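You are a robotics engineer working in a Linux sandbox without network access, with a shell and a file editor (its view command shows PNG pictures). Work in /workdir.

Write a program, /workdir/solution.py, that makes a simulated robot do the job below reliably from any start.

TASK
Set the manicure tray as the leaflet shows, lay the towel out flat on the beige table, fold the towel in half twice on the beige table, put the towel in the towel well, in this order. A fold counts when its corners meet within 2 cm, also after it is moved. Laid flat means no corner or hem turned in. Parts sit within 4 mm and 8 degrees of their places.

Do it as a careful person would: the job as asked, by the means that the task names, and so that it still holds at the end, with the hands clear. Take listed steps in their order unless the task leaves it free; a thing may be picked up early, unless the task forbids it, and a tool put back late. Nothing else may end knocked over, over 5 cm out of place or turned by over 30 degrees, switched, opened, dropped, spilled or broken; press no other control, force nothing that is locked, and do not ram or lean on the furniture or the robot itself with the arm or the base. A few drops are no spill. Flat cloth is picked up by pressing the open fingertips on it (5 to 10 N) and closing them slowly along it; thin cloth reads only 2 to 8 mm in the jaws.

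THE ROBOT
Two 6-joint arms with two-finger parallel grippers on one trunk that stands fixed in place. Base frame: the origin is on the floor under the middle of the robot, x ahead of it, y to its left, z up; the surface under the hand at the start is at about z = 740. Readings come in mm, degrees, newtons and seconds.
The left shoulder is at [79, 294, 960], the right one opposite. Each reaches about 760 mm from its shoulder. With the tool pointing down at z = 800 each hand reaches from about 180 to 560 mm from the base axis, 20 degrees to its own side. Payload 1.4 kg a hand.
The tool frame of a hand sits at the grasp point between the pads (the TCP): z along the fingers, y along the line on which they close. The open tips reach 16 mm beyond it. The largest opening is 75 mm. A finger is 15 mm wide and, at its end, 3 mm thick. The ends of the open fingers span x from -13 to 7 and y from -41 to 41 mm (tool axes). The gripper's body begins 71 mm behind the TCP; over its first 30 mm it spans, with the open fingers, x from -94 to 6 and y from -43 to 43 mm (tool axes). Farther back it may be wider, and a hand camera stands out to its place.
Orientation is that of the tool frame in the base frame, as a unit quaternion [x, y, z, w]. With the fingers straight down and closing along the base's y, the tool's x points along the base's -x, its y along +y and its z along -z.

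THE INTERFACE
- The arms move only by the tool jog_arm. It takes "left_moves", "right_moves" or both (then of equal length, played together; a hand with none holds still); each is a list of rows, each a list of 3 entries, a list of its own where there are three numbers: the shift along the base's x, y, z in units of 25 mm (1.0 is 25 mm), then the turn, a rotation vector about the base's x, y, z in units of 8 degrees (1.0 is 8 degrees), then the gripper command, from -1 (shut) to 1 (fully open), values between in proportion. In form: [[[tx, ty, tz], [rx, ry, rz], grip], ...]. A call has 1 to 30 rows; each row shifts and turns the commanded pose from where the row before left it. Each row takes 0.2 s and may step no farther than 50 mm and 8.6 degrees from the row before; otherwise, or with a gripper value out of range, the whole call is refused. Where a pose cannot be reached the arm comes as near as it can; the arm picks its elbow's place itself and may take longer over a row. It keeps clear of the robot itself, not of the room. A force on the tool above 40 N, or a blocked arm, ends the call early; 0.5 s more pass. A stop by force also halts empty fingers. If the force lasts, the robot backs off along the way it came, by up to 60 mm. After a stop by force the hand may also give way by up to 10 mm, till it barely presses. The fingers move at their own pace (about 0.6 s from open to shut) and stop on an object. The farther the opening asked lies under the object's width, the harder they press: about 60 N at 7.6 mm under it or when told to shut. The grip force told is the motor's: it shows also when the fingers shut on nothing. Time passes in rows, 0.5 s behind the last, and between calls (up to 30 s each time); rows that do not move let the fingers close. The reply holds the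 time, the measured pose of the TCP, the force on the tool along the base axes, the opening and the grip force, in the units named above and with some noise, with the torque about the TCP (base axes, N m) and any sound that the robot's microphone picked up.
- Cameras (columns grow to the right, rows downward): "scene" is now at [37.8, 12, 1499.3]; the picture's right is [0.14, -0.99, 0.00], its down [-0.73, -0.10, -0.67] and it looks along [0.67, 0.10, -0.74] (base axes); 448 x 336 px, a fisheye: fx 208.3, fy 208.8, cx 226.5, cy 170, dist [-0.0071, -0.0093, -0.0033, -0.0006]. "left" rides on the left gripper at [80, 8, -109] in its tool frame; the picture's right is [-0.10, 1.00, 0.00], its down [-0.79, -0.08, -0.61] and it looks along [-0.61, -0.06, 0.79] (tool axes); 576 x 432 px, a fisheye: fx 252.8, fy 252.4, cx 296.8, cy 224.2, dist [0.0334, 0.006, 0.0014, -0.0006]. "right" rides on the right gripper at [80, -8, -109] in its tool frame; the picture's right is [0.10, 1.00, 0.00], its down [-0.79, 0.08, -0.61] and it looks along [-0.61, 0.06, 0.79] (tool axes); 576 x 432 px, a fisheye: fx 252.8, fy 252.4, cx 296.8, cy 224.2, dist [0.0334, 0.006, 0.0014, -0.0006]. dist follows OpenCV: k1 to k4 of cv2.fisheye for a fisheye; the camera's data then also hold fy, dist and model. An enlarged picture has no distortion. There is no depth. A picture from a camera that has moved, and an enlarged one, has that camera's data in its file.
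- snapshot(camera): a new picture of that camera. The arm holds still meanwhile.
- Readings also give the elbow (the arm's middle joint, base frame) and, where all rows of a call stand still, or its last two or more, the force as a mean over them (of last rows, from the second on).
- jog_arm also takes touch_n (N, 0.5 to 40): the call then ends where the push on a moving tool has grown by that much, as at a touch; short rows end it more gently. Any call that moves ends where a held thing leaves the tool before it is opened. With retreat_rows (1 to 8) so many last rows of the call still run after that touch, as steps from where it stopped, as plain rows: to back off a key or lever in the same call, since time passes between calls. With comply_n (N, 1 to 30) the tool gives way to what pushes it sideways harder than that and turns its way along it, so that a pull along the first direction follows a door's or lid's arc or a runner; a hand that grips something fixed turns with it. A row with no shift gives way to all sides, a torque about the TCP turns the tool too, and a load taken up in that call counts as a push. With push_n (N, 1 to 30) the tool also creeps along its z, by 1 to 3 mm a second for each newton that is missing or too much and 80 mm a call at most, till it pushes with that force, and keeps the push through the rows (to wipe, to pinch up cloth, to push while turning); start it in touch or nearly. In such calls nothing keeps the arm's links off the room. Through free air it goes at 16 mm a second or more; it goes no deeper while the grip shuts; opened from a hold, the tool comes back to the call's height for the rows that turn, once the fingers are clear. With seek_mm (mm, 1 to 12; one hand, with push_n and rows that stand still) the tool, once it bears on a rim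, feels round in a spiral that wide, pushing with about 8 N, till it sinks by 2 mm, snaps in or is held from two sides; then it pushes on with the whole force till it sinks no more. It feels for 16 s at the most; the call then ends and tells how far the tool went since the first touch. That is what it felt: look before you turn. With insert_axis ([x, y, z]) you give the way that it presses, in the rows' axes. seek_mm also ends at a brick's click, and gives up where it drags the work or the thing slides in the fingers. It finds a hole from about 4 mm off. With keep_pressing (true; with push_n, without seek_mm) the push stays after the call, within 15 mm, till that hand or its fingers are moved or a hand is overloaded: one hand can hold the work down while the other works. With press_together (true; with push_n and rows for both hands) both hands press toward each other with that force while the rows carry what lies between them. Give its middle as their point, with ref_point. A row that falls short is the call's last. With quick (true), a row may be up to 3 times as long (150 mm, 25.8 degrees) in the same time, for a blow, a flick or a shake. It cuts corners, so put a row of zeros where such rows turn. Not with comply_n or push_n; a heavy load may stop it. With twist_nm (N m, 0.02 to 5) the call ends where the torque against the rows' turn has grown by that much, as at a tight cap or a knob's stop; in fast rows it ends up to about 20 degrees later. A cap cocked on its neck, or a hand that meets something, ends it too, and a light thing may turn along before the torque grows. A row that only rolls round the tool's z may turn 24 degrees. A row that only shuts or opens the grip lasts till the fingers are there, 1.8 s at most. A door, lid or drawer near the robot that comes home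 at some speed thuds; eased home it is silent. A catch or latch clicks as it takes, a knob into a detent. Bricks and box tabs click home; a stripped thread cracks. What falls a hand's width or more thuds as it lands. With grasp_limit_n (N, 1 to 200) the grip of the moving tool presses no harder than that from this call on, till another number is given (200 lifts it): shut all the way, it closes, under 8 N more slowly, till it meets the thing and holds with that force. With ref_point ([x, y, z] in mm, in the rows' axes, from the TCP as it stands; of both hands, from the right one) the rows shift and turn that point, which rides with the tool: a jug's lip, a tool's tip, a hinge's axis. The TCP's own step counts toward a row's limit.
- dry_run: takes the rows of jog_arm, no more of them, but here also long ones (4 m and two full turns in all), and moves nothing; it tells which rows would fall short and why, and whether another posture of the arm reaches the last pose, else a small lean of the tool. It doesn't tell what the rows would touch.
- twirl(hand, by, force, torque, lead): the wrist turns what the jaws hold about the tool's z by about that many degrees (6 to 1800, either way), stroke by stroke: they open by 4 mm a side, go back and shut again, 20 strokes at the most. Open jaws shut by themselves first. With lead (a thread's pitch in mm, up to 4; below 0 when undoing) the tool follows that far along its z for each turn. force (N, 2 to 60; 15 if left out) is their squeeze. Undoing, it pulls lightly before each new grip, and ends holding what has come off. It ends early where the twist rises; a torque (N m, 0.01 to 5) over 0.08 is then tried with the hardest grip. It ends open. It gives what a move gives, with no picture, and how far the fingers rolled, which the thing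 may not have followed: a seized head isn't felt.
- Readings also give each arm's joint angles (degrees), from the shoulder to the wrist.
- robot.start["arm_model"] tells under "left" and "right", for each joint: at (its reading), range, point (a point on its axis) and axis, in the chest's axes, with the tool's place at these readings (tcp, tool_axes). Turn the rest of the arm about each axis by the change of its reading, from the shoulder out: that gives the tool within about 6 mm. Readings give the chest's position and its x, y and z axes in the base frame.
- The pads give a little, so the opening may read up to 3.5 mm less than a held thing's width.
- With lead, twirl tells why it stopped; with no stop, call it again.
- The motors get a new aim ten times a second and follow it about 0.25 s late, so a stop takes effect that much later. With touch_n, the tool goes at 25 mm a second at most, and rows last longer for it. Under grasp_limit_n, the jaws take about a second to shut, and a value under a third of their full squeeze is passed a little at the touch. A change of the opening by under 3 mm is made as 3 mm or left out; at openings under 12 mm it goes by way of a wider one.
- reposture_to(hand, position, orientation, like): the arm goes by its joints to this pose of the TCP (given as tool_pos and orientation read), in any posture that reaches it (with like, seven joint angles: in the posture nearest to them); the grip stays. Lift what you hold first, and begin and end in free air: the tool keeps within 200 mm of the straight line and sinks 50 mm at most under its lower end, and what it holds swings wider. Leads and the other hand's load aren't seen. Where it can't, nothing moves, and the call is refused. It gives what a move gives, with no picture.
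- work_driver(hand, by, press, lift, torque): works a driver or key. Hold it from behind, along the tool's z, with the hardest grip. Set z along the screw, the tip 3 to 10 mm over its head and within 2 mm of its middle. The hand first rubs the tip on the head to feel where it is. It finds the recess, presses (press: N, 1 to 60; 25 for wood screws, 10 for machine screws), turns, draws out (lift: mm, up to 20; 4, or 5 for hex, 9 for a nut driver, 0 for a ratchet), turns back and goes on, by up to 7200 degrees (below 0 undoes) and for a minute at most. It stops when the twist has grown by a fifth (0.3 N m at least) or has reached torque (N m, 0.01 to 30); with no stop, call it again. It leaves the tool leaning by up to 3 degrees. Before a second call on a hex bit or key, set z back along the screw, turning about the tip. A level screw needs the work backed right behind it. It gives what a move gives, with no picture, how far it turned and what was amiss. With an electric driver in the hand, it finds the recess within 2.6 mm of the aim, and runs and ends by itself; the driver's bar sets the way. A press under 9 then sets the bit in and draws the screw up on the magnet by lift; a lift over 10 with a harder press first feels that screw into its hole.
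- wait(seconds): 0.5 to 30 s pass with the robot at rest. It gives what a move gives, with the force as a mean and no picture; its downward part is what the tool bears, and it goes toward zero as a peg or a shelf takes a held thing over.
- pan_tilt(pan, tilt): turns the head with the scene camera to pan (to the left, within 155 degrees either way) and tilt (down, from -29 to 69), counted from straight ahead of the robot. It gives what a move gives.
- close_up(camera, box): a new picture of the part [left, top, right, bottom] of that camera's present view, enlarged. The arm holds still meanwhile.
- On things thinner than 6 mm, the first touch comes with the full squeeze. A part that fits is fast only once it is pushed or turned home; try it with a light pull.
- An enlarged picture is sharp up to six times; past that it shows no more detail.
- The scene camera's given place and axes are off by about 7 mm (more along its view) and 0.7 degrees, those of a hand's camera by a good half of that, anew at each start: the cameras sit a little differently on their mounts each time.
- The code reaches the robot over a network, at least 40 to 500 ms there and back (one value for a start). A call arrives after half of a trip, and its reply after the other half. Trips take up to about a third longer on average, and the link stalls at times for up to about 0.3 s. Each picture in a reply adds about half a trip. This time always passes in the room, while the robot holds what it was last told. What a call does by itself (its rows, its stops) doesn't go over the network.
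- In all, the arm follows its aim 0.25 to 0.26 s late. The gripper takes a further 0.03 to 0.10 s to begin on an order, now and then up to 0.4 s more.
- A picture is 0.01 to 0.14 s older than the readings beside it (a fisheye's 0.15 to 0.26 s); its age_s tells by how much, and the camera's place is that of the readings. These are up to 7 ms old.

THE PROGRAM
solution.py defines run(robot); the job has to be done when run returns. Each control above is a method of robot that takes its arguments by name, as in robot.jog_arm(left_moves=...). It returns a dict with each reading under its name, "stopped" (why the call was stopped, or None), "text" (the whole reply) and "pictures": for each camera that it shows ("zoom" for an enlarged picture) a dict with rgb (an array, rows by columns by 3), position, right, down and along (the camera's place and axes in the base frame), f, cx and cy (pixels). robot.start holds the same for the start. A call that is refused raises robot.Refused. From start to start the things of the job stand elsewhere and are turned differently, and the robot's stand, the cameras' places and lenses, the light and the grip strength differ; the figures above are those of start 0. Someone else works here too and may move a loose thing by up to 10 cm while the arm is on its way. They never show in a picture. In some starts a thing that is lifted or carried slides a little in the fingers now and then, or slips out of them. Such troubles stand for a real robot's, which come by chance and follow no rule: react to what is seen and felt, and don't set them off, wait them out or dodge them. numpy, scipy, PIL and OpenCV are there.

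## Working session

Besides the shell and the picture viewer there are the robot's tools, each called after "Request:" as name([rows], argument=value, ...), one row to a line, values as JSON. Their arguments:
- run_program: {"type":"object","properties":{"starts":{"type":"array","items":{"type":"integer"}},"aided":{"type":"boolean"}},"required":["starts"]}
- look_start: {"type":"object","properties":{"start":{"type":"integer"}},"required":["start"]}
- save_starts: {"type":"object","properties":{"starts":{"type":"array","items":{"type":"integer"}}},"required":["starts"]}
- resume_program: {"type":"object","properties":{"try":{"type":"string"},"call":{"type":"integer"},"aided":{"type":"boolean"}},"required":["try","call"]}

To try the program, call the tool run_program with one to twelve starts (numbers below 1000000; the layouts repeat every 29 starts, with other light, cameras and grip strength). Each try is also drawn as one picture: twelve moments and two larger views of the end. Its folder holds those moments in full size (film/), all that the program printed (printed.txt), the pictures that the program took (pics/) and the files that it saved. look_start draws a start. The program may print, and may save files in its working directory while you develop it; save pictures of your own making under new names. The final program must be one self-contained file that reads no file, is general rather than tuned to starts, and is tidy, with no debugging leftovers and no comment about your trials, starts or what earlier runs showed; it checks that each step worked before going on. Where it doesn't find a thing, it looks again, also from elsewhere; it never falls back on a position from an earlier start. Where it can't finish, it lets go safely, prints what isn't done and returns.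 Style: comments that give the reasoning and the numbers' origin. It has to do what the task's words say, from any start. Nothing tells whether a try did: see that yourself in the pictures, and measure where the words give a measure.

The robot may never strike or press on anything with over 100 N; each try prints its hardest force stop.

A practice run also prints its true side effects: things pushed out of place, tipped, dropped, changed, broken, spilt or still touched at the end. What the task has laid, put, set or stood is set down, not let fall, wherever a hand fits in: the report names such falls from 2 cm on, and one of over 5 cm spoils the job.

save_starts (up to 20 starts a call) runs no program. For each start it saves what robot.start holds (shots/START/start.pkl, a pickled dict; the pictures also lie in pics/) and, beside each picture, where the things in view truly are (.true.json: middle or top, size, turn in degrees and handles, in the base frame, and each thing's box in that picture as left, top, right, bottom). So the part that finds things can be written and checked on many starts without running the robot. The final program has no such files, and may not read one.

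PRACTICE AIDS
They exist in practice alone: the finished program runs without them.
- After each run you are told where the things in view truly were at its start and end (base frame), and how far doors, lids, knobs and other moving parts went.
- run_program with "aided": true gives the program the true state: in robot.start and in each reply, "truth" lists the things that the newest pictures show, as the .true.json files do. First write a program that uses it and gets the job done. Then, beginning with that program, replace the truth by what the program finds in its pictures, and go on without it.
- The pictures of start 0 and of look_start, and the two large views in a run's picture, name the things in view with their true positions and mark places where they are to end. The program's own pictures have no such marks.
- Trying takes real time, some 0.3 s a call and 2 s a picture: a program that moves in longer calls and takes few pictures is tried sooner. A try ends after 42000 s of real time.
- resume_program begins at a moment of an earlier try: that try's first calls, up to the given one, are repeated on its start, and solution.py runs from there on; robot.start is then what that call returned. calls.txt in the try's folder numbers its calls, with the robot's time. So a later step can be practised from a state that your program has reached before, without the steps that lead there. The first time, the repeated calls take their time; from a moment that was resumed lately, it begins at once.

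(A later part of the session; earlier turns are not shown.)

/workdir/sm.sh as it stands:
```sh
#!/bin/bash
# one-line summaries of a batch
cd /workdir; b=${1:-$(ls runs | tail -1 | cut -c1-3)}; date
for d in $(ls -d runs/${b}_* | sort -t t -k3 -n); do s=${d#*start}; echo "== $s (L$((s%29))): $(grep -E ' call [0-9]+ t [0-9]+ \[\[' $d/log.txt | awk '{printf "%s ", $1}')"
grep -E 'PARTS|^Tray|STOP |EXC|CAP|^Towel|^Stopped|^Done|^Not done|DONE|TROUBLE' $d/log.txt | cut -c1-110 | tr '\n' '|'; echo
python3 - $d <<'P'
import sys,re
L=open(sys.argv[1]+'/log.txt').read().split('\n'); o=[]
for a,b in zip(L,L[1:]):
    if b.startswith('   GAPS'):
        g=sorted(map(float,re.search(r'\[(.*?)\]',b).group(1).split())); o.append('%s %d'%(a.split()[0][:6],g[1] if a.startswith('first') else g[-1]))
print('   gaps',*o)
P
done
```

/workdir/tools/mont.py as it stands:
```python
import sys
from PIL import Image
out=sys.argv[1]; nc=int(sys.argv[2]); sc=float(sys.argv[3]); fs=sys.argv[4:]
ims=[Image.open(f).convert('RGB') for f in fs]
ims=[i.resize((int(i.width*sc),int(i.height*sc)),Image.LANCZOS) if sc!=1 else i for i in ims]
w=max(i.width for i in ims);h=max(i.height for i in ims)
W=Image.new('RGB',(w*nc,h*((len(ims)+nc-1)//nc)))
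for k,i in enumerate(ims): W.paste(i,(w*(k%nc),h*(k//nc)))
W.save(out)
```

Request:
run_program(starts=[1,15,20,22,16,18,10,23,27,2,9,28], aided=true)

```text
start 1: the program ran to its end; ended at 346 s after 165 calls; force stops 0; side effects: none; picture: runs/082_start1/film.png
truly, at the start (base frame, mm): manicure tray middle [385.0, -49.0, 752.0], turned -91.0 degrees; hand lotion bottle middle [468.0, -427.0, 758.0], turned 4.0 degrees; cleanser bottle middle [348.0, -471.0, 782.0], turned -127.0 degrees; shine block middle [304.0, -408.0, 782.0], turned -79.0 degrees; salon file middle [524.0, -246.0, 805.0], turned -88.0 degrees; soaking cup middle [529.0, -316.0, 769.0], turned 127.0 degrees; cuticle cream jar middle [515.0, -491.0, 762.0], turned 22.0 degrees; dappen pot middle [458.0, -296.0, 766.0], turned -3.0 degrees; cuticle pusher middle [379.0, -332.0, 806.0], turned -88.0 degrees; towel middle [475.0, 195.0, 764.0], its own corners [[572.0, 256.0, 744.0], [485.0, 208.0, 743.0], [319.0, 156.0, 749.0], [517.0, 267.0, 763.0]], 25% lying open; beige table top [627.0, -440.0, 740.0], turned -90.0 degrees; towel well top [324.0, -47.0, 746.0], turned -91.0 degrees; manicure board middle [413.0, -290.0, 754.0], turned -88.0 degrees
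truly, at the end (base frame, mm): manicure tray middle [385.0, -49.0, 752.0], turned -91.0 degrees; hand lotion bottle middle [468.0, -427.0, 758.0], turned 4.0 degrees; cleanser bottle middle [348.0, -471.0, 782.0], turned -127.0 degrees; shine block middle [304.0, -408.0, 782.0], turned -79.0 degrees; salon file middle [524.0, -246.0, 805.0], turned -88.0 degrees; soaking cup middle [529.0, -316.0, 769.0], turned 127.0 degrees; cuticle cream jar middle [515.0, -491.0, 762.0], turned 22.0 degrees; dappen pot middle [458.0, -296.0, 766.0], turned -3.0 degrees; cuticle pusher middle [379.0, -332.0, 806.0], turned -88.0 degrees; towel middle [324.0, -47.0, 759.0], its own corners [[268.0, -123.0, 767.0], [265.0, -127.0, 780.0], [271.0, -119.0, 788.0], [278.0, -122.0, 749.0]], 27% lying open; beige table top [627.0, -440.0, 740.0], turned -90.0 degrees; towel well top [324.0, -47.0, 746.0], turned -91.0 degrees

start 15: the program ran to its end; ended at 424 s after 197 calls; force stops 0; side effects: none; picture: runs/082_start15/film.png
truly, at the start (base frame, mm): manicure tray middle [456.0, -40.0, 752.0], turned -102.0 degrees; hand lotion bottle middle [530.0, -504.0, 789.0], turned -154.0 degrees; cleanser bottle middle [588.0, -462.0, 782.0], turned 166.0 degrees; shine block middle [291.0, -218.0, 782.0], turned 171.0 degrees; salon file middle [573.0, -265.0, 805.0], turned -90.0 degrees; soaking cup middle [290.0, -340.0, 765.0], turned 88.0 degrees; cuticle cream jar middle [330.0, -469.0, 762.0], turned -130.0 degrees; dappen pot middle [623.0, -513.0, 758.0], turned -5.0 degrees; cuticle pusher middle [425.0, -345.0, 806.0], turned -90.0 degrees; towel middle [457.0, 189.0, 764.0], its own corners [[532.0, 274.0, 744.0], [463.0, 201.0, 743.0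], [313.0, 115.0, 753.0], [486.0, 270.0, 750.0]], 27% lying open; beige table top [677.0, -440.0, 740.0], turned -90.0 degrees; towel well top [395.0, -27.0, 746.0], turned -102.0 degrees; manicure board middle [460.0, -305.0, 754.0], turned -90.0 degrees
truly, at the end (base frame, mm): manicure tray middle [457.0, -63.0, 752.0], turned -98.0 degrees; hand lotion bottle middle [530.0, -504.0, 789.0], turned -154.0 degrees; cleanser bottle middle [588.0, -462.0, 782.0], turned 166.0 degrees; shine block middle [291.0, -218.0, 782.0], turned 171.0 degrees; salon file middle [573.0, -265.0, 805.0], turned -90.0 degrees; soaking cup middle [290.0, -340.0, 765.0], turned 88.0 degrees; cuticle cream jar middle [330.0, -469.0, 762.0], turned -130.0 degrees; cuticle pusher middle [425.0, -345.0, 806.0], turned -90.0 degrees; towel middle [399.0, -53.0, 758.0], its own corners [[323.0, -112.0, 752.0], [327.0, -129.0, 758.0], [330.0, -118.0, 774.0], [335.0, -121.0, 749.0]], 27% lying open; beige table top [677.0, -440.0, 740.0], turned -90.0 degrees; towel well top [396.0, -54.0, 746.0], turned -98.0 degrees

start 20: the program ran to its end; ended at 318 s after 161 calls; force stops 0; side effects: none; picture: runs/082_start20/film.png
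truly, at the start (base frame, mm): manicure tray middle [403.0, -81.0, 752.0], turned -90.0 degrees; hand lotion bottle middle [260.0, -513.0, 789.0], turned -160.0 degrees; cleanser bottle middle [472.0, -444.0, 782.0], turned 25.0 degrees; shine block middle [578.0, -254.0, 752.0], turned -91.0 degrees; salon file middle [480.0, -262.0, 805.0], turned -93.0 degrees; soaking cup middle [233.0, -302.0, 769.0], turned 103.0 degrees; cuticle cream jar middle [334.0, -239.0, 770.0], turned 161.0 degrees; dappen pot middle [407.0, -491.0, 758.0], turned 145.0 degrees; cuticle pusher middle [328.0, -334.0, 806.0], turned -93.0 degrees; towel middle [388.0, 264.0, 763.0], its own corners [[501.0, 276.0, 743.0], [397.0, 267.0, 742.0], [236.0, 285.0, 750.0], [458.0, 327.0, 747.0]], 31% lying open; beige table top [577.0, -440.0, 740.0], turned -90.0 degrees; towel well top [341.0, -80.0, 746.0], turned -90.0 degrees; manicure board middle [365.0, -296.0, 754.0], turned -93.0 degrees
truly, at the end (base frame, mm): manicure tray middle [403.0, -81.0, 752.0], turned -90.0 degrees; hand lotion bottle middle [260.0, -513.0, 789.0], turned -160.0 degrees; cleanser bottle middle [472.0, -444.0, 782.0], turned 25.0 degrees; shine block middle [578.0, -254.0, 752.0], turned -91.0 degrees; salon file middle [480.0, -262.0, 805.0], turned -93.0 degrees; soaking cup middle [233.0, -302.0, 769.0], turned 103.0 degrees; cuticle cream jar middle [334.0, -239.0, 770.0], turned 161.0 degrees; dappen pot middle [407.0, -491.0, 758.0], turned 145.0 degrees; cuticle pusher middle [328.0, -334.0, 806.0], turned -93.0 degrees; towel middle [350.0, -82.0, 758.0], its own corners [[406.0, -166.0, 759.0], [409.0, -166.0, 753.0], [398.0, -168.0, 749.0], [392.0, -163.0, 776.0]], 27% lying open; beige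 table top [577.0, -440.0, 740.0], turned -90.0 degrees; towel well top [341.0, -80.0, 746.0], turned -90.0 degrees

start 22: the program ran to its end; ended at 423 s after 198 calls; force stops 0; side effects: none; picture: runs/082_start22/film.png
truly, at the start (base frame, mm): manicure tray middle [429.0, 1.0, 752.0], turned -78.0 degrees; hand lotion bottle middle [345.0, -239.0, 797.0], turned 155.0 degrees; cleanser bottle middle [467.0, -278.0, 790.0], turned 128.0 degrees; shine block middle [521.0, -263.0, 790.0], turned -128.0 degrees; salon file middle [523.0, -215.0, 805.0], turned -90.0 degrees; soaking cup middle [466.0, -390.0, 761.0], turned -24.0 degrees; cuticle cream jar middle [368.0, -500.0, 762.0], turned -49.0 degrees; dappen pot middle [353.0, -432.0, 758.0], turned 95.0 degrees; cuticle pusher middle [375.0, -295.0, 806.0], turned -90.0 degrees; towel middle [407.0, 314.0, 763.0], its own corners [[507.0, 364.0, 745.0], [414.0, 324.0, 743.0], [244.0, 303.0, 753.0], [460.0, 383.0, 750.0]], 26% lying open; beige table top [627.0, -390.0, 740.0], turned -90.0 degrees; towel well top [369.0, -12.0, 746.0], turned -78.0 degrees; manicure board middle [410.0, -255.0, 754.0], turned -90.0 degrees
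truly, at the end (base frame, mm): manicure tray middle [432.0, -20.0, 752.0], turned -74.0 degrees; hand lotion bottle middle [345.0, -239.0, 797.0], turned 155.0 degrees; cleanser bottle middle [467.0, -278.0, 790.0], turned 128.0 degrees; shine block middle [521.0, -263.0, 790.0], turned -128.0 degrees; salon file middle [523.0, -215.0, 805.0], turned -90.0 degrees; soaking cup middle [466.0, -390.0, 761.0], turned -24.0 degrees; cuticle cream jar middle [368.0, -500.0, 762.0], turned -49.0 degrees; dappen pot middle [353.0, -432.0, 758.0], turned 95.0 degrees; cuticle pusher middle [375.0, -295.0, 806.0], turned -90.0 degrees; towel middle [382.0, -36.0, 758.0], its own corners [[461.0, -97.0, 760.0], [466.0, -96.0, 753.0], [455.0, -103.0, 749.0], [451.0, -99.0, 766.0]], 28% lying open; beige table top [627.0, -390.0, 740.0], turned -90.0 degrees; towel well top [373.0, -37.0, 746.0], turned -74.0 degrees

start 16: the program ran to its end; ended at 426 s after 207 calls; force stops 1, the hardest at 40 N; side effects: none; picture: runs/082_start16/film.png
truly, at the start (base frame, mm): manicure tray middle [414.0, -6.0, 752.0], turned -79.0 degrees; hand lotion bottle middle [270.0, -291.0, 797.0], turned 104.0 degrees; cleanser bottle middle [592.0, -247.0, 755.0], turned -90.0 degrees; shine block middle [439.0, -470.0, 782.0], turned 2.0 degrees; salon file middle [512.0, -210.0, 805.0], turned -90.0 degrees; soaking cup middle [504.0, -409.0, 761.0], turned 66.0 degrees; cuticle cream jar middle [289.0, -209.0, 770.0], turned -90.0 degrees; dappen pot middle [585.0, -328.0, 758.0], turned -136.0 degrees; cuticle pusher middle [365.0, -291.0, 806.0], turned -90.0 degrees; towel middle [384.0, 307.0, 763.0], its own corners [[495.0, 340.0, 745.0],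 [401.0, 313.0, 743.0], [221.0, 313.0, 751.0], [448.0, 366.0, 752.0]], 28% lying open; beige table top [627.0, -390.0, 740.0], turned -90.0 degrees; towel well top [353.0, -18.0, 746.0], turned -79.0 degrees; manicure board middle [400.0, -251.0, 754.0], turned -90.0 degrees
truly, at the end (base frame, mm): manicure tray middle [415.0, -14.0, 752.0], turned -77.0 degrees; hand lotion bottle middle [270.0, -291.0, 797.0], turned 104.0 degrees; cleanser bottle middle [592.0, -247.0, 755.0], turned -90.0 degrees; shine block middle [439.0, -470.0, 782.0], turned 2.0 degrees; salon file middle [512.0, -210.0, 805.0], turned -90.0 degrees; soaking cup middle [504.0, -409.0, 761.0], turned 66.0 degrees; cuticle cream jar middle [289.0, -209.0, 770.0], turned -90.0 degrees; dappen pot middle [585.0, -328.0, 758.0], turned -136.0 degrees; cuticle pusher middle [365.0, -291.0, 806.0], turned -90.0 degrees; towel middle [360.0, -17.0, 760.0], its own corners [[326.0, -111.0, 767.0], [310.0, -104.0, 779.0], [322.0, -99.0, 786.0], [333.0, -88.0, 749.0]], 27% lying open; beige table top [627.0, -390.0, 740.0], turned -90.0 degrees; towel well top [355.0, -27.0, 746.0], turned -77.0 degrees

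start 18: the program ran to its end; ended at 449 s after 197 calls; force stops 0; side effects: none; picture: runs/082_start18/film.png
truly, at the start (base frame, mm): manicure tray middle [425.0, -77.0, 752.0], turned -103.0 degrees; hand lotion bottle middle [530.0, -460.0, 789.0], turned -111.0 degrees; cleanser bottle middle [460.0, -417.0, 790.0], turned 121.0 degrees; shine block middle [532.0, -572.0, 782.0], turned 28.0 degrees; salon file middle [523.0, -315.0, 805.0], turned -90.0 degrees; soaking cup middle [311.0, -520.0, 761.0], turned 170.0 degrees; cuticle cream jar middle [288.0, -353.0, 770.0], turned 35.0 degrees; dappen pot middle [369.0, -349.0, 766.0], turned 149.0 degrees; cuticle pusher middle [375.0, -395.0, 806.0], turned -90.0 degrees; towel middle [462.0, 127.0, 763.0], its own corners [[563.0, 184.0, 745.0], [471.0, 140.0, 743.0], [302.0, 109.0, 747.0], [510.0, 202.0, 755.0]], 26% lying open; beige table top [627.0, -490.0, 740.0], turned -90.0 degrees; towel well top [364.0, -63.0, 746.0], turned -103.0 degrees; manicure board middle [410.0, -355.0, 754.0], turned -90.0 degrees
truly, at the end (base frame, mm): manicure tray middle [431.0, -106.0, 752.0], turned -99.0 degrees; hand lotion bottle middle [530.0, -460.0, 789.0], turned -111.0 degrees; cleanser bottle middle [460.0, -417.0, 790.0], turned 121.0 degrees; shine block middle [532.0, -572.0, 782.0], turned 28.0 degrees; salon file middle [523.0, -315.0, 805.0], turned -90.0 degrees; soaking cup middle [311.0, -520.0, 761.0], turned 170.0 degrees; cuticle cream jar middle [288.0, -353.0, 770.0], turned 35.0 degrees; dappen pot middle [369.0, -349.0, 766.0], turned 149.0 degrees; cuticle pusher middle [375.0, -395.0, 806.0], turned -90.0 degrees; towel middle [372.0, -93.0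, 758.0], its own corners [[298.0, -158.0, 752.0], [296.0, -164.0, 763.0], [309.0, -165.0, 770.0], [312.0, -167.0, 749.0]], 27% lying open; beige table top [627.0, -490.0, 740.0], turned -90.0 degrees; towel well top [370.0, -97.0, 746.0], turned -99.0 degrees

start 10: the program ran to its end; ended at 409 s after 199 calls; force stops 0; side effects: none; picture: runs/082_start10/film.png
truly, at the start (base frame, mm): manicure tray middle [421.0, -88.0, 752.0], turned -79.0 degrees; hand lotion bottle middle [588.0, -526.0, 789.0], turned -62.0 degrees; cleanser bottle middle [578.0, -263.0, 755.0], turned -74.0 degrees; shine block middle [342.0, -317.0, 790.0], turned -7.0 degrees; salon file middle [496.0, -290.0, 805.0], turned -83.0 degrees; soaking cup middle [285.0, -442.0, 766.0], turned 34.0 degrees; cuticle cream jar middle [556.0, -364.0, 767.0], turned -107.0 degrees; dappen pot middle [487.0, -487.0, 758.0], turned 48.0 degrees; cuticle pusher middle [358.0, -386.0, 806.0], turned -83.0 degrees; towel middle [487.0, 195.0, 761.0], its own corners [[583.0, 252.0, 746.0], [495.0, 203.0, 742.0], [325.0, 166.0, 751.0], [539.0, 282.0, 748.0]], 32% lying open; beige table top [627.0, -490.0, 740.0], turned -90.0 degrees; towel well top [360.0, -100.0, 746.0], turned -79.0 degrees; manicure board middle [388.0, -342.0, 754.0], turned -83.0 degrees
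truly, at the end (base frame, mm): manicure tray middle [424.0, -116.0, 752.0], turned -74.0 degrees; hand lotion bottle middle [588.0, -526.0, 789.0], turned -62.0 degrees; cleanser bottle middle [578.0, -263.0, 755.0], turned -74.0 degrees; shine block middle [342.0, -317.0, 790.0], turned -7.0 degrees; salon file middle [496.0, -290.0, 805.0], turned -83.0 degrees; soaking cup middle [285.0, -442.0, 766.0], turned 34.0 degrees; cuticle cream jar middle [556.0, -364.0, 767.0], turned -107.0 degrees; dappen pot middle [487.0, -487.0, 758.0], turned 48.0 degrees; cuticle pusher middle [358.0, -386.0, 806.0], turned -83.0 degrees; towel middle [354.0, -118.0, 758.0], its own corners [[324.0, -214.0, 755.0], [314.0, -212.0, 765.0], [327.0, -206.0, 770.0], [334.0, -217.0, 749.0]], 28% lying open; beige table top [627.0, -490.0, 740.0], turned -90.0 degrees; towel well top [365.0, -133.0, 746.0], turned -74.0 degrees

start 23: the program ran to its end; ended at 444 s after 218 calls; force stops 3, the hardest at 43 N; side effects: none; picture: runs/082_start23/film.png
truly, at the start (base frame, mm): manicure tray middle [447.0, -110.0, 752.0], turned 94.0 degrees; hand lotion bottle middle [472.0, -544.0, 789.0], turned 45.0 degrees; cleanser bottle middle [474.0, -248.0, 767.0], turned 3.0 degrees; shine block middle [595.0, -433.0, 782.0], turned 70.0 degrees; salon file middle [523.0, -316.0, 805.0], turned -90.0 degrees; soaking cup middle [398.0, -305.0, 769.0], turned -140.0 degrees; cuticle cream jar middle [321.0, -356.0, 770.0], turned -57.0 degrees; dappen pot middle [405.0, -472.0, 758.0], turned -9.0 degrees; cuticle pusher middle [375.0, -395.0, 806.0], turned -90.0 degrees; towel middle [467.0, 146.0, 762.0], its own corners [[543.0, 227.0, 744.0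], [473.0, 155.0, 743.0], [320.0, 69.0, 748.0], [493.0, 229.0, 750.0]], 30% lying open; beige table top [627.0, -490.0, 740.0], turned -90.0 degrees; towel well top [509.0, -106.0, 746.0], turned 94.0 degrees; manicure board middle [410.0, -355.0, 754.0], turned -90.0 degrees
truly, at the end (base frame, mm): manicure tray middle [447.0, -110.0, 752.0], turned 94.0 degrees; hand lotion bottle middle [472.0, -544.0, 789.0], turned 45.0 degrees; cleanser bottle middle [474.0, -248.0, 767.0], turned 3.0 degrees; shine block middle [595.0, -433.0, 782.0], turned 70.0 degrees; salon file middle [523.0, -316.0, 805.0], turned -90.0 degrees; soaking cup middle [398.0, -305.0, 769.0], turned -140.0 degrees; cuticle cream jar middle [321.0, -356.0, 770.0], turned -57.0 degrees; dappen pot middle [405.0, -472.0, 758.0], turned -9.0 degrees; cuticle pusher middle [375.0, -395.0, 806.0], turned -90.0 degrees; towel middle [522.0, -95.0, 759.0], its own corners [[571.0, -181.0, 759.0], [584.0, -178.0, 750.0], [565.0, -183.0, 749.0], [569.0, -181.0, 766.0]], 26% lying open; beige table top [627.0, -490.0, 740.0], turned -90.0 degrees; towel well top [509.0, -106.0, 746.0], turned 94.0 degrees

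start 27: the program ran to its end; ended at 367 s after 206 calls; force stops 0; side effects: none; picture: runs/082_start27/film.png
truly, at the start (base frame, mm): manicure tray middle [474.0, 87.0, 752.0], turned 167.0 degrees; hand lotion bottle middle [510.0, -317.0, 789.0], turned -122.0 degrees; cleanser bottle middle [662.0, -239.0, 773.0], turned 134.0 degrees; shine block middle [542.0, -227.0, 790.0], turned -79.0 degrees; salon file middle [573.0, -165.0, 805.0], turned -90.0 degrees; soaking cup middle [495.0, -163.0, 769.0], turned 79.0 degrees; cuticle cream jar middle [469.0, -470.0, 762.0], turned -138.0 degrees; dappen pot middle [322.0, -364.0, 758.0], turned -81.0 degrees; cuticle pusher middle [425.0, -245.0, 806.0], turned -90.0 degrees; towel middle [535.0, 285.0, 766.0], its own corners [[618.0, 357.0, 744.0], [541.0, 293.0, 743.0], [395.0, 209.0, 754.0], [563.0, 351.0, 743.0]], 26% lying open; beige table top [677.0, -340.0, 740.0], turned -90.0 degrees; towel well top [488.0, 148.0, 746.0], turned 167.0 degrees; manicure board middle [460.0, -205.0, 754.0], turned -90.0 degrees
truly, at the end (base frame, mm): manicure tray middle [468.0, 57.0, 752.0], turned 167.0 degrees; hand lotion bottle middle [510.0, -317.0, 789.0], turned -122.0 degrees; cleanser bottle middle [662.0, -239.0, 773.0], turned 134.0 degrees; shine block middle [542.0, -227.0, 790.0], turned -79.0 degrees; salon file middle [573.0, -165.0, 805.0], turned -90.0 degrees; soaking cup middle [495.0, -163.0, 769.0], turned 79.0 degrees; cuticle cream jar middle [469.0, -470.0, 762.0], turned -138.0 degrees; dappen pot middle [322.0, -364.0, 758.0], turned -81.0 degrees; cuticle pusher middle [425.0, -245.0, 806.0], turned -90.0 degrees; towel middle [482.0, 121.0,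 758.0], its own corners [[569.0, 161.0, 776.0], [571.0, 154.0, 749.0], [569.0, 163.0, 751.0], [579.0, 156.0, 756.0]], 27% lying open; beige table top [677.0, -340.0, 740.0], turned -90.0 degrees; towel well top [482.0, 117.0, 746.0], turned 167.0 degrees

start 2: the program ran to its end; ended at 460 s after 201 calls; force stops 0; side effects: none; picture: runs/082_start2/film.png
truly, at the start (base frame, mm): manicure tray middle [395.0, -58.0, 752.0], turned -5.0 degrees; hand lotion bottle middle [490.0, -350.0, 797.0], turned 58.0 degrees; cleanser bottle middle [382.0, -529.0, 782.0], turned 90.0 degrees; shine block middle [285.0, -410.0, 790.0], turned -176.0 degrees; salon file middle [466.0, -303.0, 805.0], turned -89.0 degrees; soaking cup middle [197.0, -516.0, 761.0], turned 81.0 degrees; cuticle cream jar middle [536.0, -460.0, 762.0], turned -140.0 degrees; dappen pot middle [444.0, -489.0, 758.0], turned -60.0 degrees; cuticle pusher middle [319.0, -385.0, 806.0], turned -89.0 degrees; towel middle [360.0, 171.0, 764.0], its own corners [[473.0, 206.0, 745.0], [372.0, 177.0, 743.0], [197.0, 188.0, 755.0], [425.0, 215.0, 757.0]], 28% lying open; beige table top [577.0, -490.0, 740.0], turned -90.0 degrees; towel well top [390.0, -120.0, 746.0], turned -5.0 degrees; manicure board middle [354.0, -344.0, 754.0], turned -89.0 degrees
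truly, at the end (base frame, mm): manicure tray middle [398.0, -88.0, 752.0], turned -3.0 degrees; hand lotion bottle middle [490.0, -350.0, 797.0], turned 58.0 degrees; cleanser bottle middle [382.0, -529.0, 782.0], turned 90.0 degrees; shine block middle [285.0, -410.0, 790.0], turned -176.0 degrees; salon file middle [466.0, -303.0, 805.0], turned -89.0 degrees; soaking cup middle [197.0, -516.0, 761.0], turned 81.0 degrees; cuticle cream jar middle [536.0, -460.0, 762.0], turned -140.0 degrees; dappen pot middle [444.0, -489.0, 758.0], turned -60.0 degrees; cuticle pusher middle [319.0, -385.0, 806.0], turned -89.0 degrees; towel middle [390.0, -150.0, 758.0], its own corners [[481.0, -197.0, 756.0], [476.0, -204.0, 764.0], [473.0, -189.0, 770.0], [484.0, -191.0, 749.0]], 27% lying open; towel well top [395.0, -150.0, 746.0], turned -3.0 degrees

start 9: the program ran to its end; ended at 450 s after 202 calls; force stops 0; side effects: none; picture: runs/082_start9/film.png
truly, at the start (base frame, mm): manicure tray middle [417.0, -14.0, 752.0], turned -173.0 degrees; hand lotion bottle middle [395.0, -294.0, 797.0], turned 99.0 degrees; cleanser bottle middle [347.0, -363.0, 790.0], turned -162.0 degrees; shine block middle [520.0, -284.0, 790.0], turned 177.0 degrees; salon file middle [595.0, -286.0, 805.0], turned -90.0 degrees; soaking cup middle [456.0, -415.0, 765.0], turned 100.0 degrees; cuticle cream jar middle [285.0, -341.0, 762.0], turned 178.0 degrees; dappen pot middle [636.0, -136.0, 758.0], turned -130.0 degrees; cuticle pusher middle [447.0, -365.0, 806.0], turned -90.0 degrees; towel middle [457.0, 222.0, 764.0], its own corners [[539.0, 299.0, 744.0], [466.0, 230.0, 743.0], [315.0, 148.0, 749.0], [477.0, 308.0, 747.0]], 26% lying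 open; beige table top [677.0, -440.0, 740.0], turned -90.0 degrees; towel well top [409.0, 47.0, 746.0], turned -173.0 degrees; manicure board middle [482.0, -325.0, 754.0], turned -90.0 degrees
truly, at the end (base frame, mm): manicure tray middle [422.0, -42.0, 752.0], turned -172.0 degrees; hand lotion bottle middle [395.0, -294.0, 797.0], turned 99.0 degrees; cleanser bottle middle [347.0, -363.0, 790.0], turned -162.0 degrees; shine block middle [520.0, -284.0, 790.0], turned 177.0 degrees; salon file middle [595.0, -286.0, 805.0], turned -90.0 degrees; soaking cup middle [456.0, -415.0, 765.0], turned 100.0 degrees; cuticle cream jar middle [285.0, -341.0, 762.0], turned 178.0 degrees; dappen pot middle [636.0, -136.0, 758.0], turned -130.0 degrees; cuticle pusher middle [447.0, -365.0, 806.0], turned -90.0 degrees; towel middle [406.0, 20.0, 759.0], its own corners [[492.0, -24.0, 754.0], [504.0, -17.0, 754.0], [497.0, -7.0, 779.0], [494.0, -15.0, 749.0]], 26% lying open; beige table top [677.0, -440.0, 740.0], turned -90.0 degrees; towel well top [414.0, 19.0, 746.0], turned -172.0 degrees

start 28: the program ran to its end; ended at 416 s after 193 calls; force stops 0; side effects: none; picture: runs/082_start28/film.png
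truly, at the start (base frame, mm): manicure tray middle [366.0, -61.0, 752.0], turned -75.0 degrees; hand lotion bottle middle [495.0, -481.0, 789.0], turned 80.0 degrees; cleanser bottle middle [542.0, -304.0, 782.0], turned -180.0 degrees; shine block middle [533.0, -418.0, 782.0], turned 84.0 degrees; salon file middle [471.0, -257.0, 805.0], turned -90.0 degrees; soaking cup middle [450.0, -409.0, 761.0], turned 78.0 degrees; cuticle cream jar middle [221.0, -294.0, 770.0], turned -29.0 degrees; dappen pot middle [296.0, -450.0, 758.0], turned -134.0 degrees; cuticle pusher middle [324.0, -339.0, 806.0], turned -90.0 degrees; towel middle [373.0, 169.0, 765.0], its own corners [[430.0, 266.0, 743.0], [367.0, 179.0, 743.0], [246.0, 63.0, 752.0], [378.0, 249.0, 757.0]], 27% lying open; beige table top [577.0, -440.0, 740.0], turned -90.0 degrees; towel well top [306.0, -77.0, 746.0], turned -75.0 degrees; manicure board middle [359.0, -298.0, 754.0], turned -90.0 degrees
truly, at the end (base frame, mm): manicure tray middle [368.0, -67.0, 752.0], turned -74.0 degrees; hand lotion bottle middle [495.0, -481.0, 789.0], turned 80.0 degrees; cleanser bottle middle [542.0, -304.0, 782.0], turned -180.0 degrees; shine block middle [533.0, -418.0, 782.0], turned 84.0 degrees; salon file middle [471.0, -257.0, 805.0], turned -90.0 degrees; soaking cup middle [450.0, -409.0, 761.0], turned 78.0 degrees; cuticle cream jar middle [221.0, -294.0, 770.0], turned -29.0 degrees; dappen pot middle [296.0, -450.0, 758.0], turned -134.0 degrees; cuticle pusher middle [324.0, -339.0, 806.0], turned -90.0 degrees; towel middle [308.0, -78.0, 758.0], its own corners [[283.0, -177.0, 755.0], [273.0, -177.0, 763.0], [281.0, -166.0, 772.0], [296.0, -175.0, 749.0]], 28% lying open; towel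 well top [308.0, -84.0, 746.0], turned -74.0 degrees
```

```bash
cd /workdir && ./sm.sh && python tools/deltas.py 082; python tools/fold2.py 082 | grep -v '^m[uv] '; grep -c DROPPED runs/082_*/log.txt | grep -v ':0'; grep -h "judge fold 2" runs/082_*/log.txt | awk '{printf "%s ",$4}'
```

```text
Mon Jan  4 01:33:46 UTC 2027
== 1 (L1): None turn_over lay_flat first_fold second_fold put_in_well 
DONE|
   gaps first_ 20 second 15 put_in 14
== 2 (L2): None turn_over lay_flat first_fold second_fold put_in_well 
DONE|
   gaps first_ 12 second 19 put_in 15
== 9 (L9): None turn_over lay_flat first_fold second_fold put_in_well 
DONE|
   gaps first_ 21 second 13 put_in 18
== 10 (L10): None turn_over lay_flat first_fold second_fold put_in_well 
DONE|
   gaps first_ 12 second 15 put_in 21
== 15 (L15): None turn_over lay_flat first_fold second_fold put_in_well 
DONE|
   gaps first_ 20 second 17 put_in 17
== 16 (L16): None turn_over lay_flat first_fold second_fold put_in_well put_in_well 
  STOP the arm stopped: stopped in row 19 (left hand): the force on the tool passed its limit at 40 N (the rea|Towel: the arm stopped: stopped in row 19 (left hand): the force on the tool passed its limit at 40 N (the rea|DONE|
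   gaps first_ 13 second 26 put_in 25 put_in 28
== 18 (L18): None turn_over lay_flat first_fold second_fold put_in_well 
DONE|
   gaps first_ 13 second 14 put_in 17
== 20 (L20): None turn_over lay_flat first_fold second_fold put_in_well 
DONE|
   gaps first_ 15 second 10 put_in 17
== 22 (L22): None turn_over lay_flat first_fold second_fold put_in_well 
DONE|
   gaps first_ 12 second 8 put_in 15
== 23 (L23): None turn_over lay_flat first_fold second_fold put_in_well put_in_well put_in_well put_in_well 
  STOP the arm stopped: stopped in row 18 (left hand): the force on the tool passed its limit at 40 N (the rea|Towel: the arm stopped: stopped in row 18 (left hand): the force on the tool passed its limit at 40 N (the rea|  STOP the arm stopped: stopped in row 18 (left hand): the force on the tool passed its limit at 43 N (the rea|Towel: the arm stopped: stopped in row 18 (left hand): the force on the tool passed its limit at 43 N (the rea|  STOP the arm stopped: stopped in row 16 (left hand): the force on the tool passed its limit at 40 N (the rea|Towel: the arm stopped: stopped in row 16 (left hand): the force on the tool passed its limit at 40 N (the rea|DONE|
   gaps first_ 23 second 17 put_in 19 put_in 21 put_in 22 put_in 20
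== 27 (L27): None shift lay_flat smooth first_fold second_fold put_in_well 
DONE|
   gaps first_ 18 second 15 put_in 12
== 28 (L28): None turn_over lay_flat first_fold second_fold put_in_well 
DONE|
   gaps first_ 17 second 19 put_in 23
082:1    [[6,14],[-1,12],[7,4]]     [[-6,-4],[-3,1],[-4,2]]        15>14/10 turn   92 tilt 0 -> 11.7 miss [-2,3,1] slant 0 yaw -1
082:10   [[2,6],[2,11],[7,-3]]      [[5,2],[9,6],[6,5]]            15>21/14 turn  111 tilt 0 -> 12.1 miss [-8,13,-10] slant 8 yaw -1
082:15   [[6,16],[-3,8],[7,6]]      [[1,-3],[-6,-1],[-5,0]]        17>17/17 turn   83 tilt 0 -> 14.1 miss [-3,8,-4] slant 9 yaw -1
082:18   [[6,9],[-2,9],[0,-4]]      [[1,6],[3,7],[2,7]]            14>17/17 turn   82 tilt 0 -> 12.1 miss [0,5,0] slant 10 yaw -1
082:2    [[5,6],[10,17],[17,4]]     [[-1,-1],[0,-5],[-6,-8]]       19>15/15 turn -171 tilt 30 -> 12.2 miss [-1,2,-2] slant 9 yaw 1
082:20   [[4,9],[1,8],[6,0]]        [[-1,2],[2,0],[-2,-6]]         10>17/14 turn   84 tilt 10 -> 11.8 miss [-2,2,0] slant 0 yaw -2
082:22   [[1,6],[1,6],[5,-1]]       [[3,6],[3,1],[0,-2]]            8>15/13 turn  105 tilt 0 -> 12.9 miss [-1,3,2] slant 0 yaw -2
082:27   [[7,13],[-4,10],[7,2]]     [[-3,-5],[-3,-6],[-4,4]]       15>12/12 turn  167 tilt 0 -> 12.9 miss [-3,1,1] slant 0 yaw 2
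082:28   [[2,10],[2,19],[13,8]]     [[2,3],[5,3],[1,3]]            19>23/17 turn  112 tilt 10 -> 13.0 miss [-2,3,0] slant 0 yaw -2
082:9    [[4,13],[-3,10],[5,0]]     [[0,-4],[-6,-6],[-10,-7]]      13>18/14 turn -166 tilt 20 -> 14.0 miss [-4,3,0] slant 1 yaw 1
median [[0.5, 0.5], [0.8, 0.5], [-2.6, 0.9]] mad [[2.0, 5.4], [5.8, 5.8], [4.5, 5.8]]
082:1      -1    0    1   -6  -18   -2   -8   -3   -2   34   15   19    0    8    0   21   15
082:10     -1    5    1   -3  -11   -2   -8   -2    8   39    7   12    0    8    0   20   15
082:15     -1   -1   -1   -6  -18   -0   -7    1    2   32   15   19    0    8    0   18   17
082:16     -1   15    9   -1  -11   -2   -6   -5    4   38    9   13    0    8    1   22   26
082:18     -1   -4   -2   -3  -15   -2   -8    7    8   36   10   12    0    8    1   22   14
082:2      -1   12    6   -3  -14   -2   -9   -4    4   37    8   10    0    8    1   19   19
082:20      1    1   -1   -7  -14   -1   -7   -3   -1   37   10   14    0    9    0   17   10
082:22      1    2   -0   -5  -14   -1   -6   -3   -2   36    6   10    0    9    0   13    8
082:23      1    0   -1   -3  -17   -0   -6   -1   -1   30   15   23    0    8    1   15   17
082:27      1   -2   -1   -9  -19   -5  -10   -0    0   36   13   17   10    8    0   21   15
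082:28     -1    7    8   -5  -14   -3   -9   -5   -1   34   11   15    0    7    1   22   19
082:9      -1   -1   -1   -7  -18   -2   -7   -0   -1   34   12   19    0    6   10   22   13
         side   mu   mv aimu aimv drag drag  d2u  d2v dept    a    b tilt grip slan  a+b  gap
n 4 mean [  1.    0.6  -0.8  -5.9 -16.2  -2.   -7.2  -2.   -1.   34.7  11.1  16.
   2.5   8.5   0.2  16.4  12.6] 
   std [0.  1.5 0.4 2.1 1.9 2.  1.5 1.1 0.9 2.9 3.5 4.7 4.3 0.4 0.4 2.8 3.8]
n 8 mean [ -1.    4.    2.7  -4.2 -14.9  -2.   -7.8  -1.4   2.7  35.4  10.8  14.8
   0.    7.6   1.8  20.8  17.4] 
   std [0.  6.4 4.  2.1 2.8 0.9 0.9 3.7 3.6 2.3 2.9 3.3 0.  0.6 3.2 1.4 3.7]
runs/082_start10/log.txt:1
runs/082_start18/log.txt:1
runs/082_start2/log.txt:1
runs/082_start20/log.txt:1
runs/082_start22/log.txt:1
runs/082_start23/log.txt:2
runs/082_start27/log.txt:1
runs/082_start28/log.txt:1
runs/082_start9/log.txt:1
15.7 11.5 17.6 14.7 13.3 16.8 22.6 18.8 14.6 13.7 12.5 20.9 15.0 16.2 11.6 14.8 8.9 11.3 11.4 12.0 13.3 12.1 16.7 12.7 18.8 14.2 14.4 15.3 
```

```bash
cd /workdir; for d in runs/082_*; do echo -n "${d#*start}: "; grep -A1 DROPPED $d/log.txt | awk '/call/{printf "%s ",$1}'; grep "judge fold 2" $d/log.txt | awk '{printf "%s ",$4}'; echo; done; F=""; for s in 1 10 15 18 2 20 22 27 28 9 16 23; do F="$F $(ls runs/082_start$s/t*.png | tail -1)"; done; python tools/mont.py v/m.png 6 0.9 $F runs/082_start16/t05.png runs/082_start2/t05.png runs/082_start28/t05.png runs/082_start16/t04.png runs/082_start2/t04.png runs/082_start28/t04.png
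```

```text
1: 15.7 11.5 
10: put_in_well 17.6 14.7 
15: 13.3 16.8 
16: 22.6 18.8 14.6 
18: put_in_well 13.7 12.5 
2: put_in_well 20.9 15.0 
20: second_fold 16.2 11.6 
22: put_in_well 14.8 8.9 
23: second_fold put_in_well 11.3 11.4 12.0 13.3 12.1 
27: second_fold 16.7 12.7 
28: put_in_well 18.8 14.2 
9: second_fold 14.4 15.3 
```

View /workdir/v/m.png

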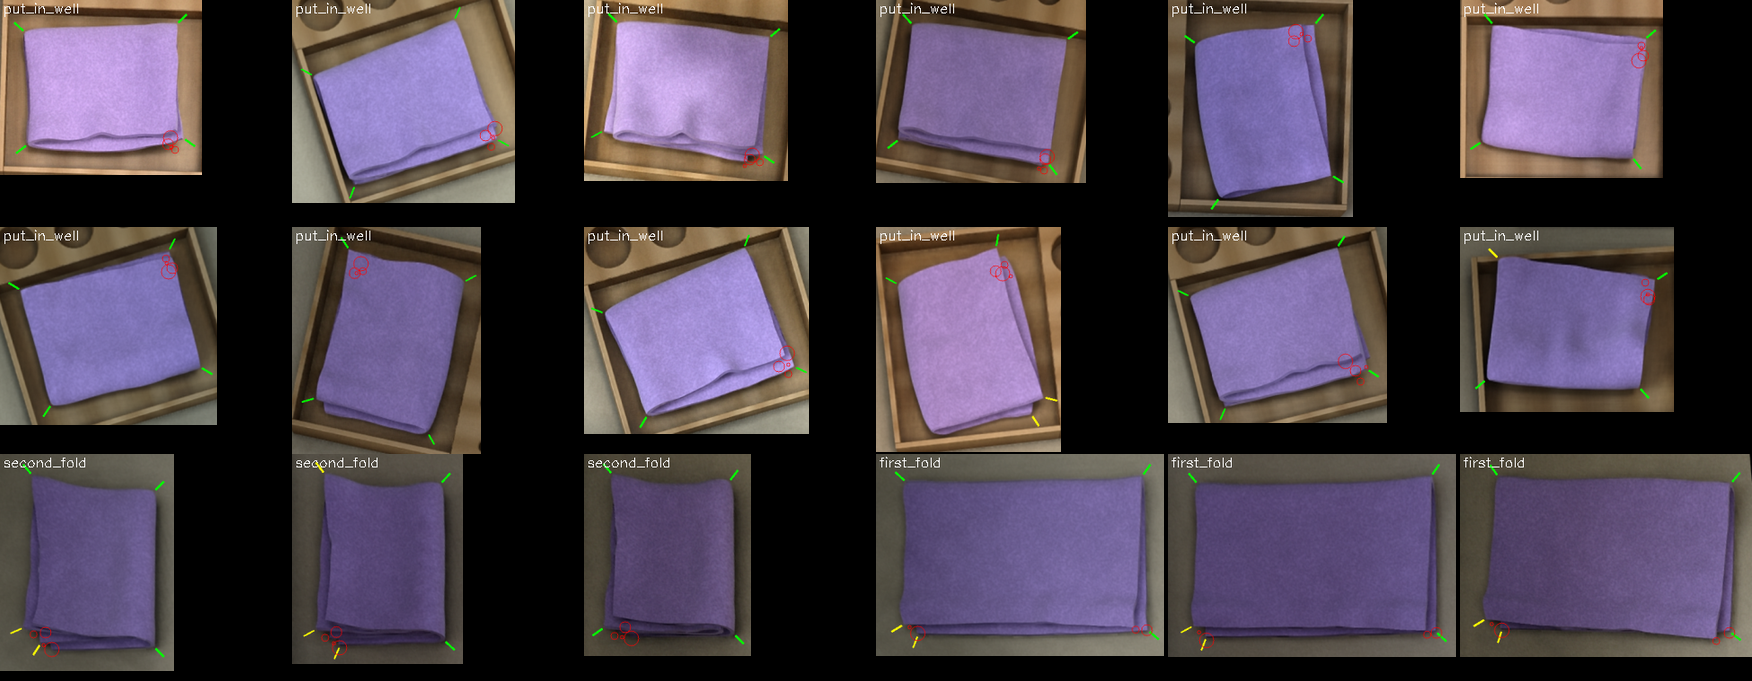

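```bash
cd /workdir && grep -E "pinch|STOP|^second|^put" runs/082_start23/log.txt | tail -14 | cut -c1-330 | sed 's/(the readings are from after the stop); the commanded p//'; grep -E "L 4.7|STOP" runs/082_start16/log.txt | cut -c1-300; ls runs/082_start23/ck*; sed -n '/def restore/,/^def /p;/class Counted/,/^def /p' tools/*.py | head -50
```

```text
 pinch left [375.  255.4] L 1 op 54.0 cost 18 yaw -97 tilt 20 -> 3.6
 pinch right [402.   34.1] L 1 op 54.0 cost 4 yaw -267 tilt 0 -> 6.3
 pinch left [304.9 282.3] L 1 op 54.0 cost 9 yaw -96 tilt 10 -> 4.1
 pinch right [306.8  54.4] L 1 op 54.0 cost 8 yaw 78 tilt 10 -> 5.8
 pinch left [387.8 243.6] L 2 op 58.0 cost 0 yaw 1 tilt 0 -> 8.2
second_fold call 143 t 313 [[325, 25, 759], [330, 16, 746], [321, 31, 743], [326, 25, 764]] open 0.27 top 774.0 sides [16 17 22  5] area 246 rect [186. 140.]
  STOP the arm stopped: stopped in row 18 (left hand): the force on the tool passed its limit at 40 N  [('left', [-33.0, 26.0, 53.0, -113.0, -24.0, -52.0], {}), ('right', [2.0, -45.0, 5.0, -35.0, -1.0, -0.0], {})]
put_in_well call 161 t 340 [[308, 23, 755], [314, 13, 745], [308, 31, 743], [309, 23, 761]] open 0.27 top 773.0 sides [15 19 19  6] area 243 rect [185. 140.]
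  STOP the arm stopped: stopped in row 18 (left hand): the force on the tool passed its limit at 43 N  [('left', [-35.0, 25.0, 56.0, -116.0, -23.0, -50.0], {}), ('right', [1.0, -46.0, 5.0, -35.0, -0.0, 0.0], {})]
put_in_well call 179 t 367 [[290, 24, 753], [296, 13, 743], [290, 33, 743], [290, 24, 760]] open 0.27 top 773.0 sides [16 20 19  7] area 242 rect [183. 141.]
  STOP the arm stopped: stopped in row 16 (left hand): the force on the tool passed its limit at 40 N  [('left', [-36.0, 23.0, 57.0, -114.0, -25.0, -51.0], {}), ('right', [1.0, -45.0, 5.0, -35.0, -0.0, 0.0], {})]
put_in_well call 197 t 394 [[274, 25, 752], [279, 14, 743], [274, 35, 743], [273, 27, 759]] open 0.26 top 772.0 sides [15 21 17  7] area 241 rect [183. 142.]
 pinch left [334.3  67.9] L 4.7 op 73.0 cost 50 yaw -93 tilt 38 -> 12.1
put_in_well call 218 t 441 [[562, -188, 759], [575, -185, 750], [555, -189, 749], [560, -187, 766]] open 0.26 top 785.0 sides [16 19 17  7] area 236 rect [142. 177.]
  STOP the arm stopped: stopped in row 19 (left hand): the force on the tool passed its limit at 40 N (the readings are from after the stop); the commanded p [('left', [12.0, 16.0, 64.0, -98.0, 7.0, -104.0], {'wall': (44, 223)}), ('right', [0.0, -45.0, 5.0, -35.0, -1.0, -0.0], {})]
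 pinch left [346.2 411.4] L 4.7 op 73.0 cost 6 yaw -92 tilt 10 -> 11.8
runs/082_start23/ck_123.pkl
runs/082_start23/ck_143.pkl
runs/082_start23/ck_161.pkl
runs/082_start23/ck_17.pkl
runs/082_start23/ck_179.pkl
runs/082_start23/ck_197.pkl
runs/082_start23/ck_218.pkl
runs/082_start23/ck_49.pkl
runs/082_start23/ck_84.pkl
class Counted:
    def __init__(s, robot, n=0):
        s._r = robot; s.n = n; s.start = robot.start; s.Refused = robot.Refused; s.truth = {}; s.t=0
        s._note(robot.start)
    def _note(s, r):
        for t in (r.get('truth') or []): s.truth[t['name']] = t
        s.t = r.get('time_s', s.t)
    def __getattr__(s, name):
        if name.startswith('_'): raise AttributeError(name)
        def f(**kw):
            s.n += 1
            r = getattr(s._r, name)(**kw); s._note(r); s.last = r
            return r
        return f
class _P(pickle.Pickler):
    def persistent_id(s, o): return 'robot' if isinstance(o, Counted) else None
    def reducer_override(s, o):
        if type(o).__module__ not in ('builtins', 'numpy') and not isinstance(o, type) and type(o).__name__ in globals() and hasattr(o, '__dict__'):
            return (str, ('',)) if False else NotImplemented
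        return NotImplemented
def flat(o, memo):
def restore(robot):
    import zlib
    n, o = pickle.loads(zlib.decompress(base64.b64decode(STATE)))
    robot.n = n
    o = unflat(o, robot, {}); rig = getattr(o, 'rig', o); a, b = rig.arms.values(); a.other, b.other = b, a
    for x in (a, b):
        if not hasattr(x, 'reply'): x.read(robot.wait(seconds=0.5))
    return o
_log = open('log.txt', 'w')
_print = print
def print(*a, **k):
```

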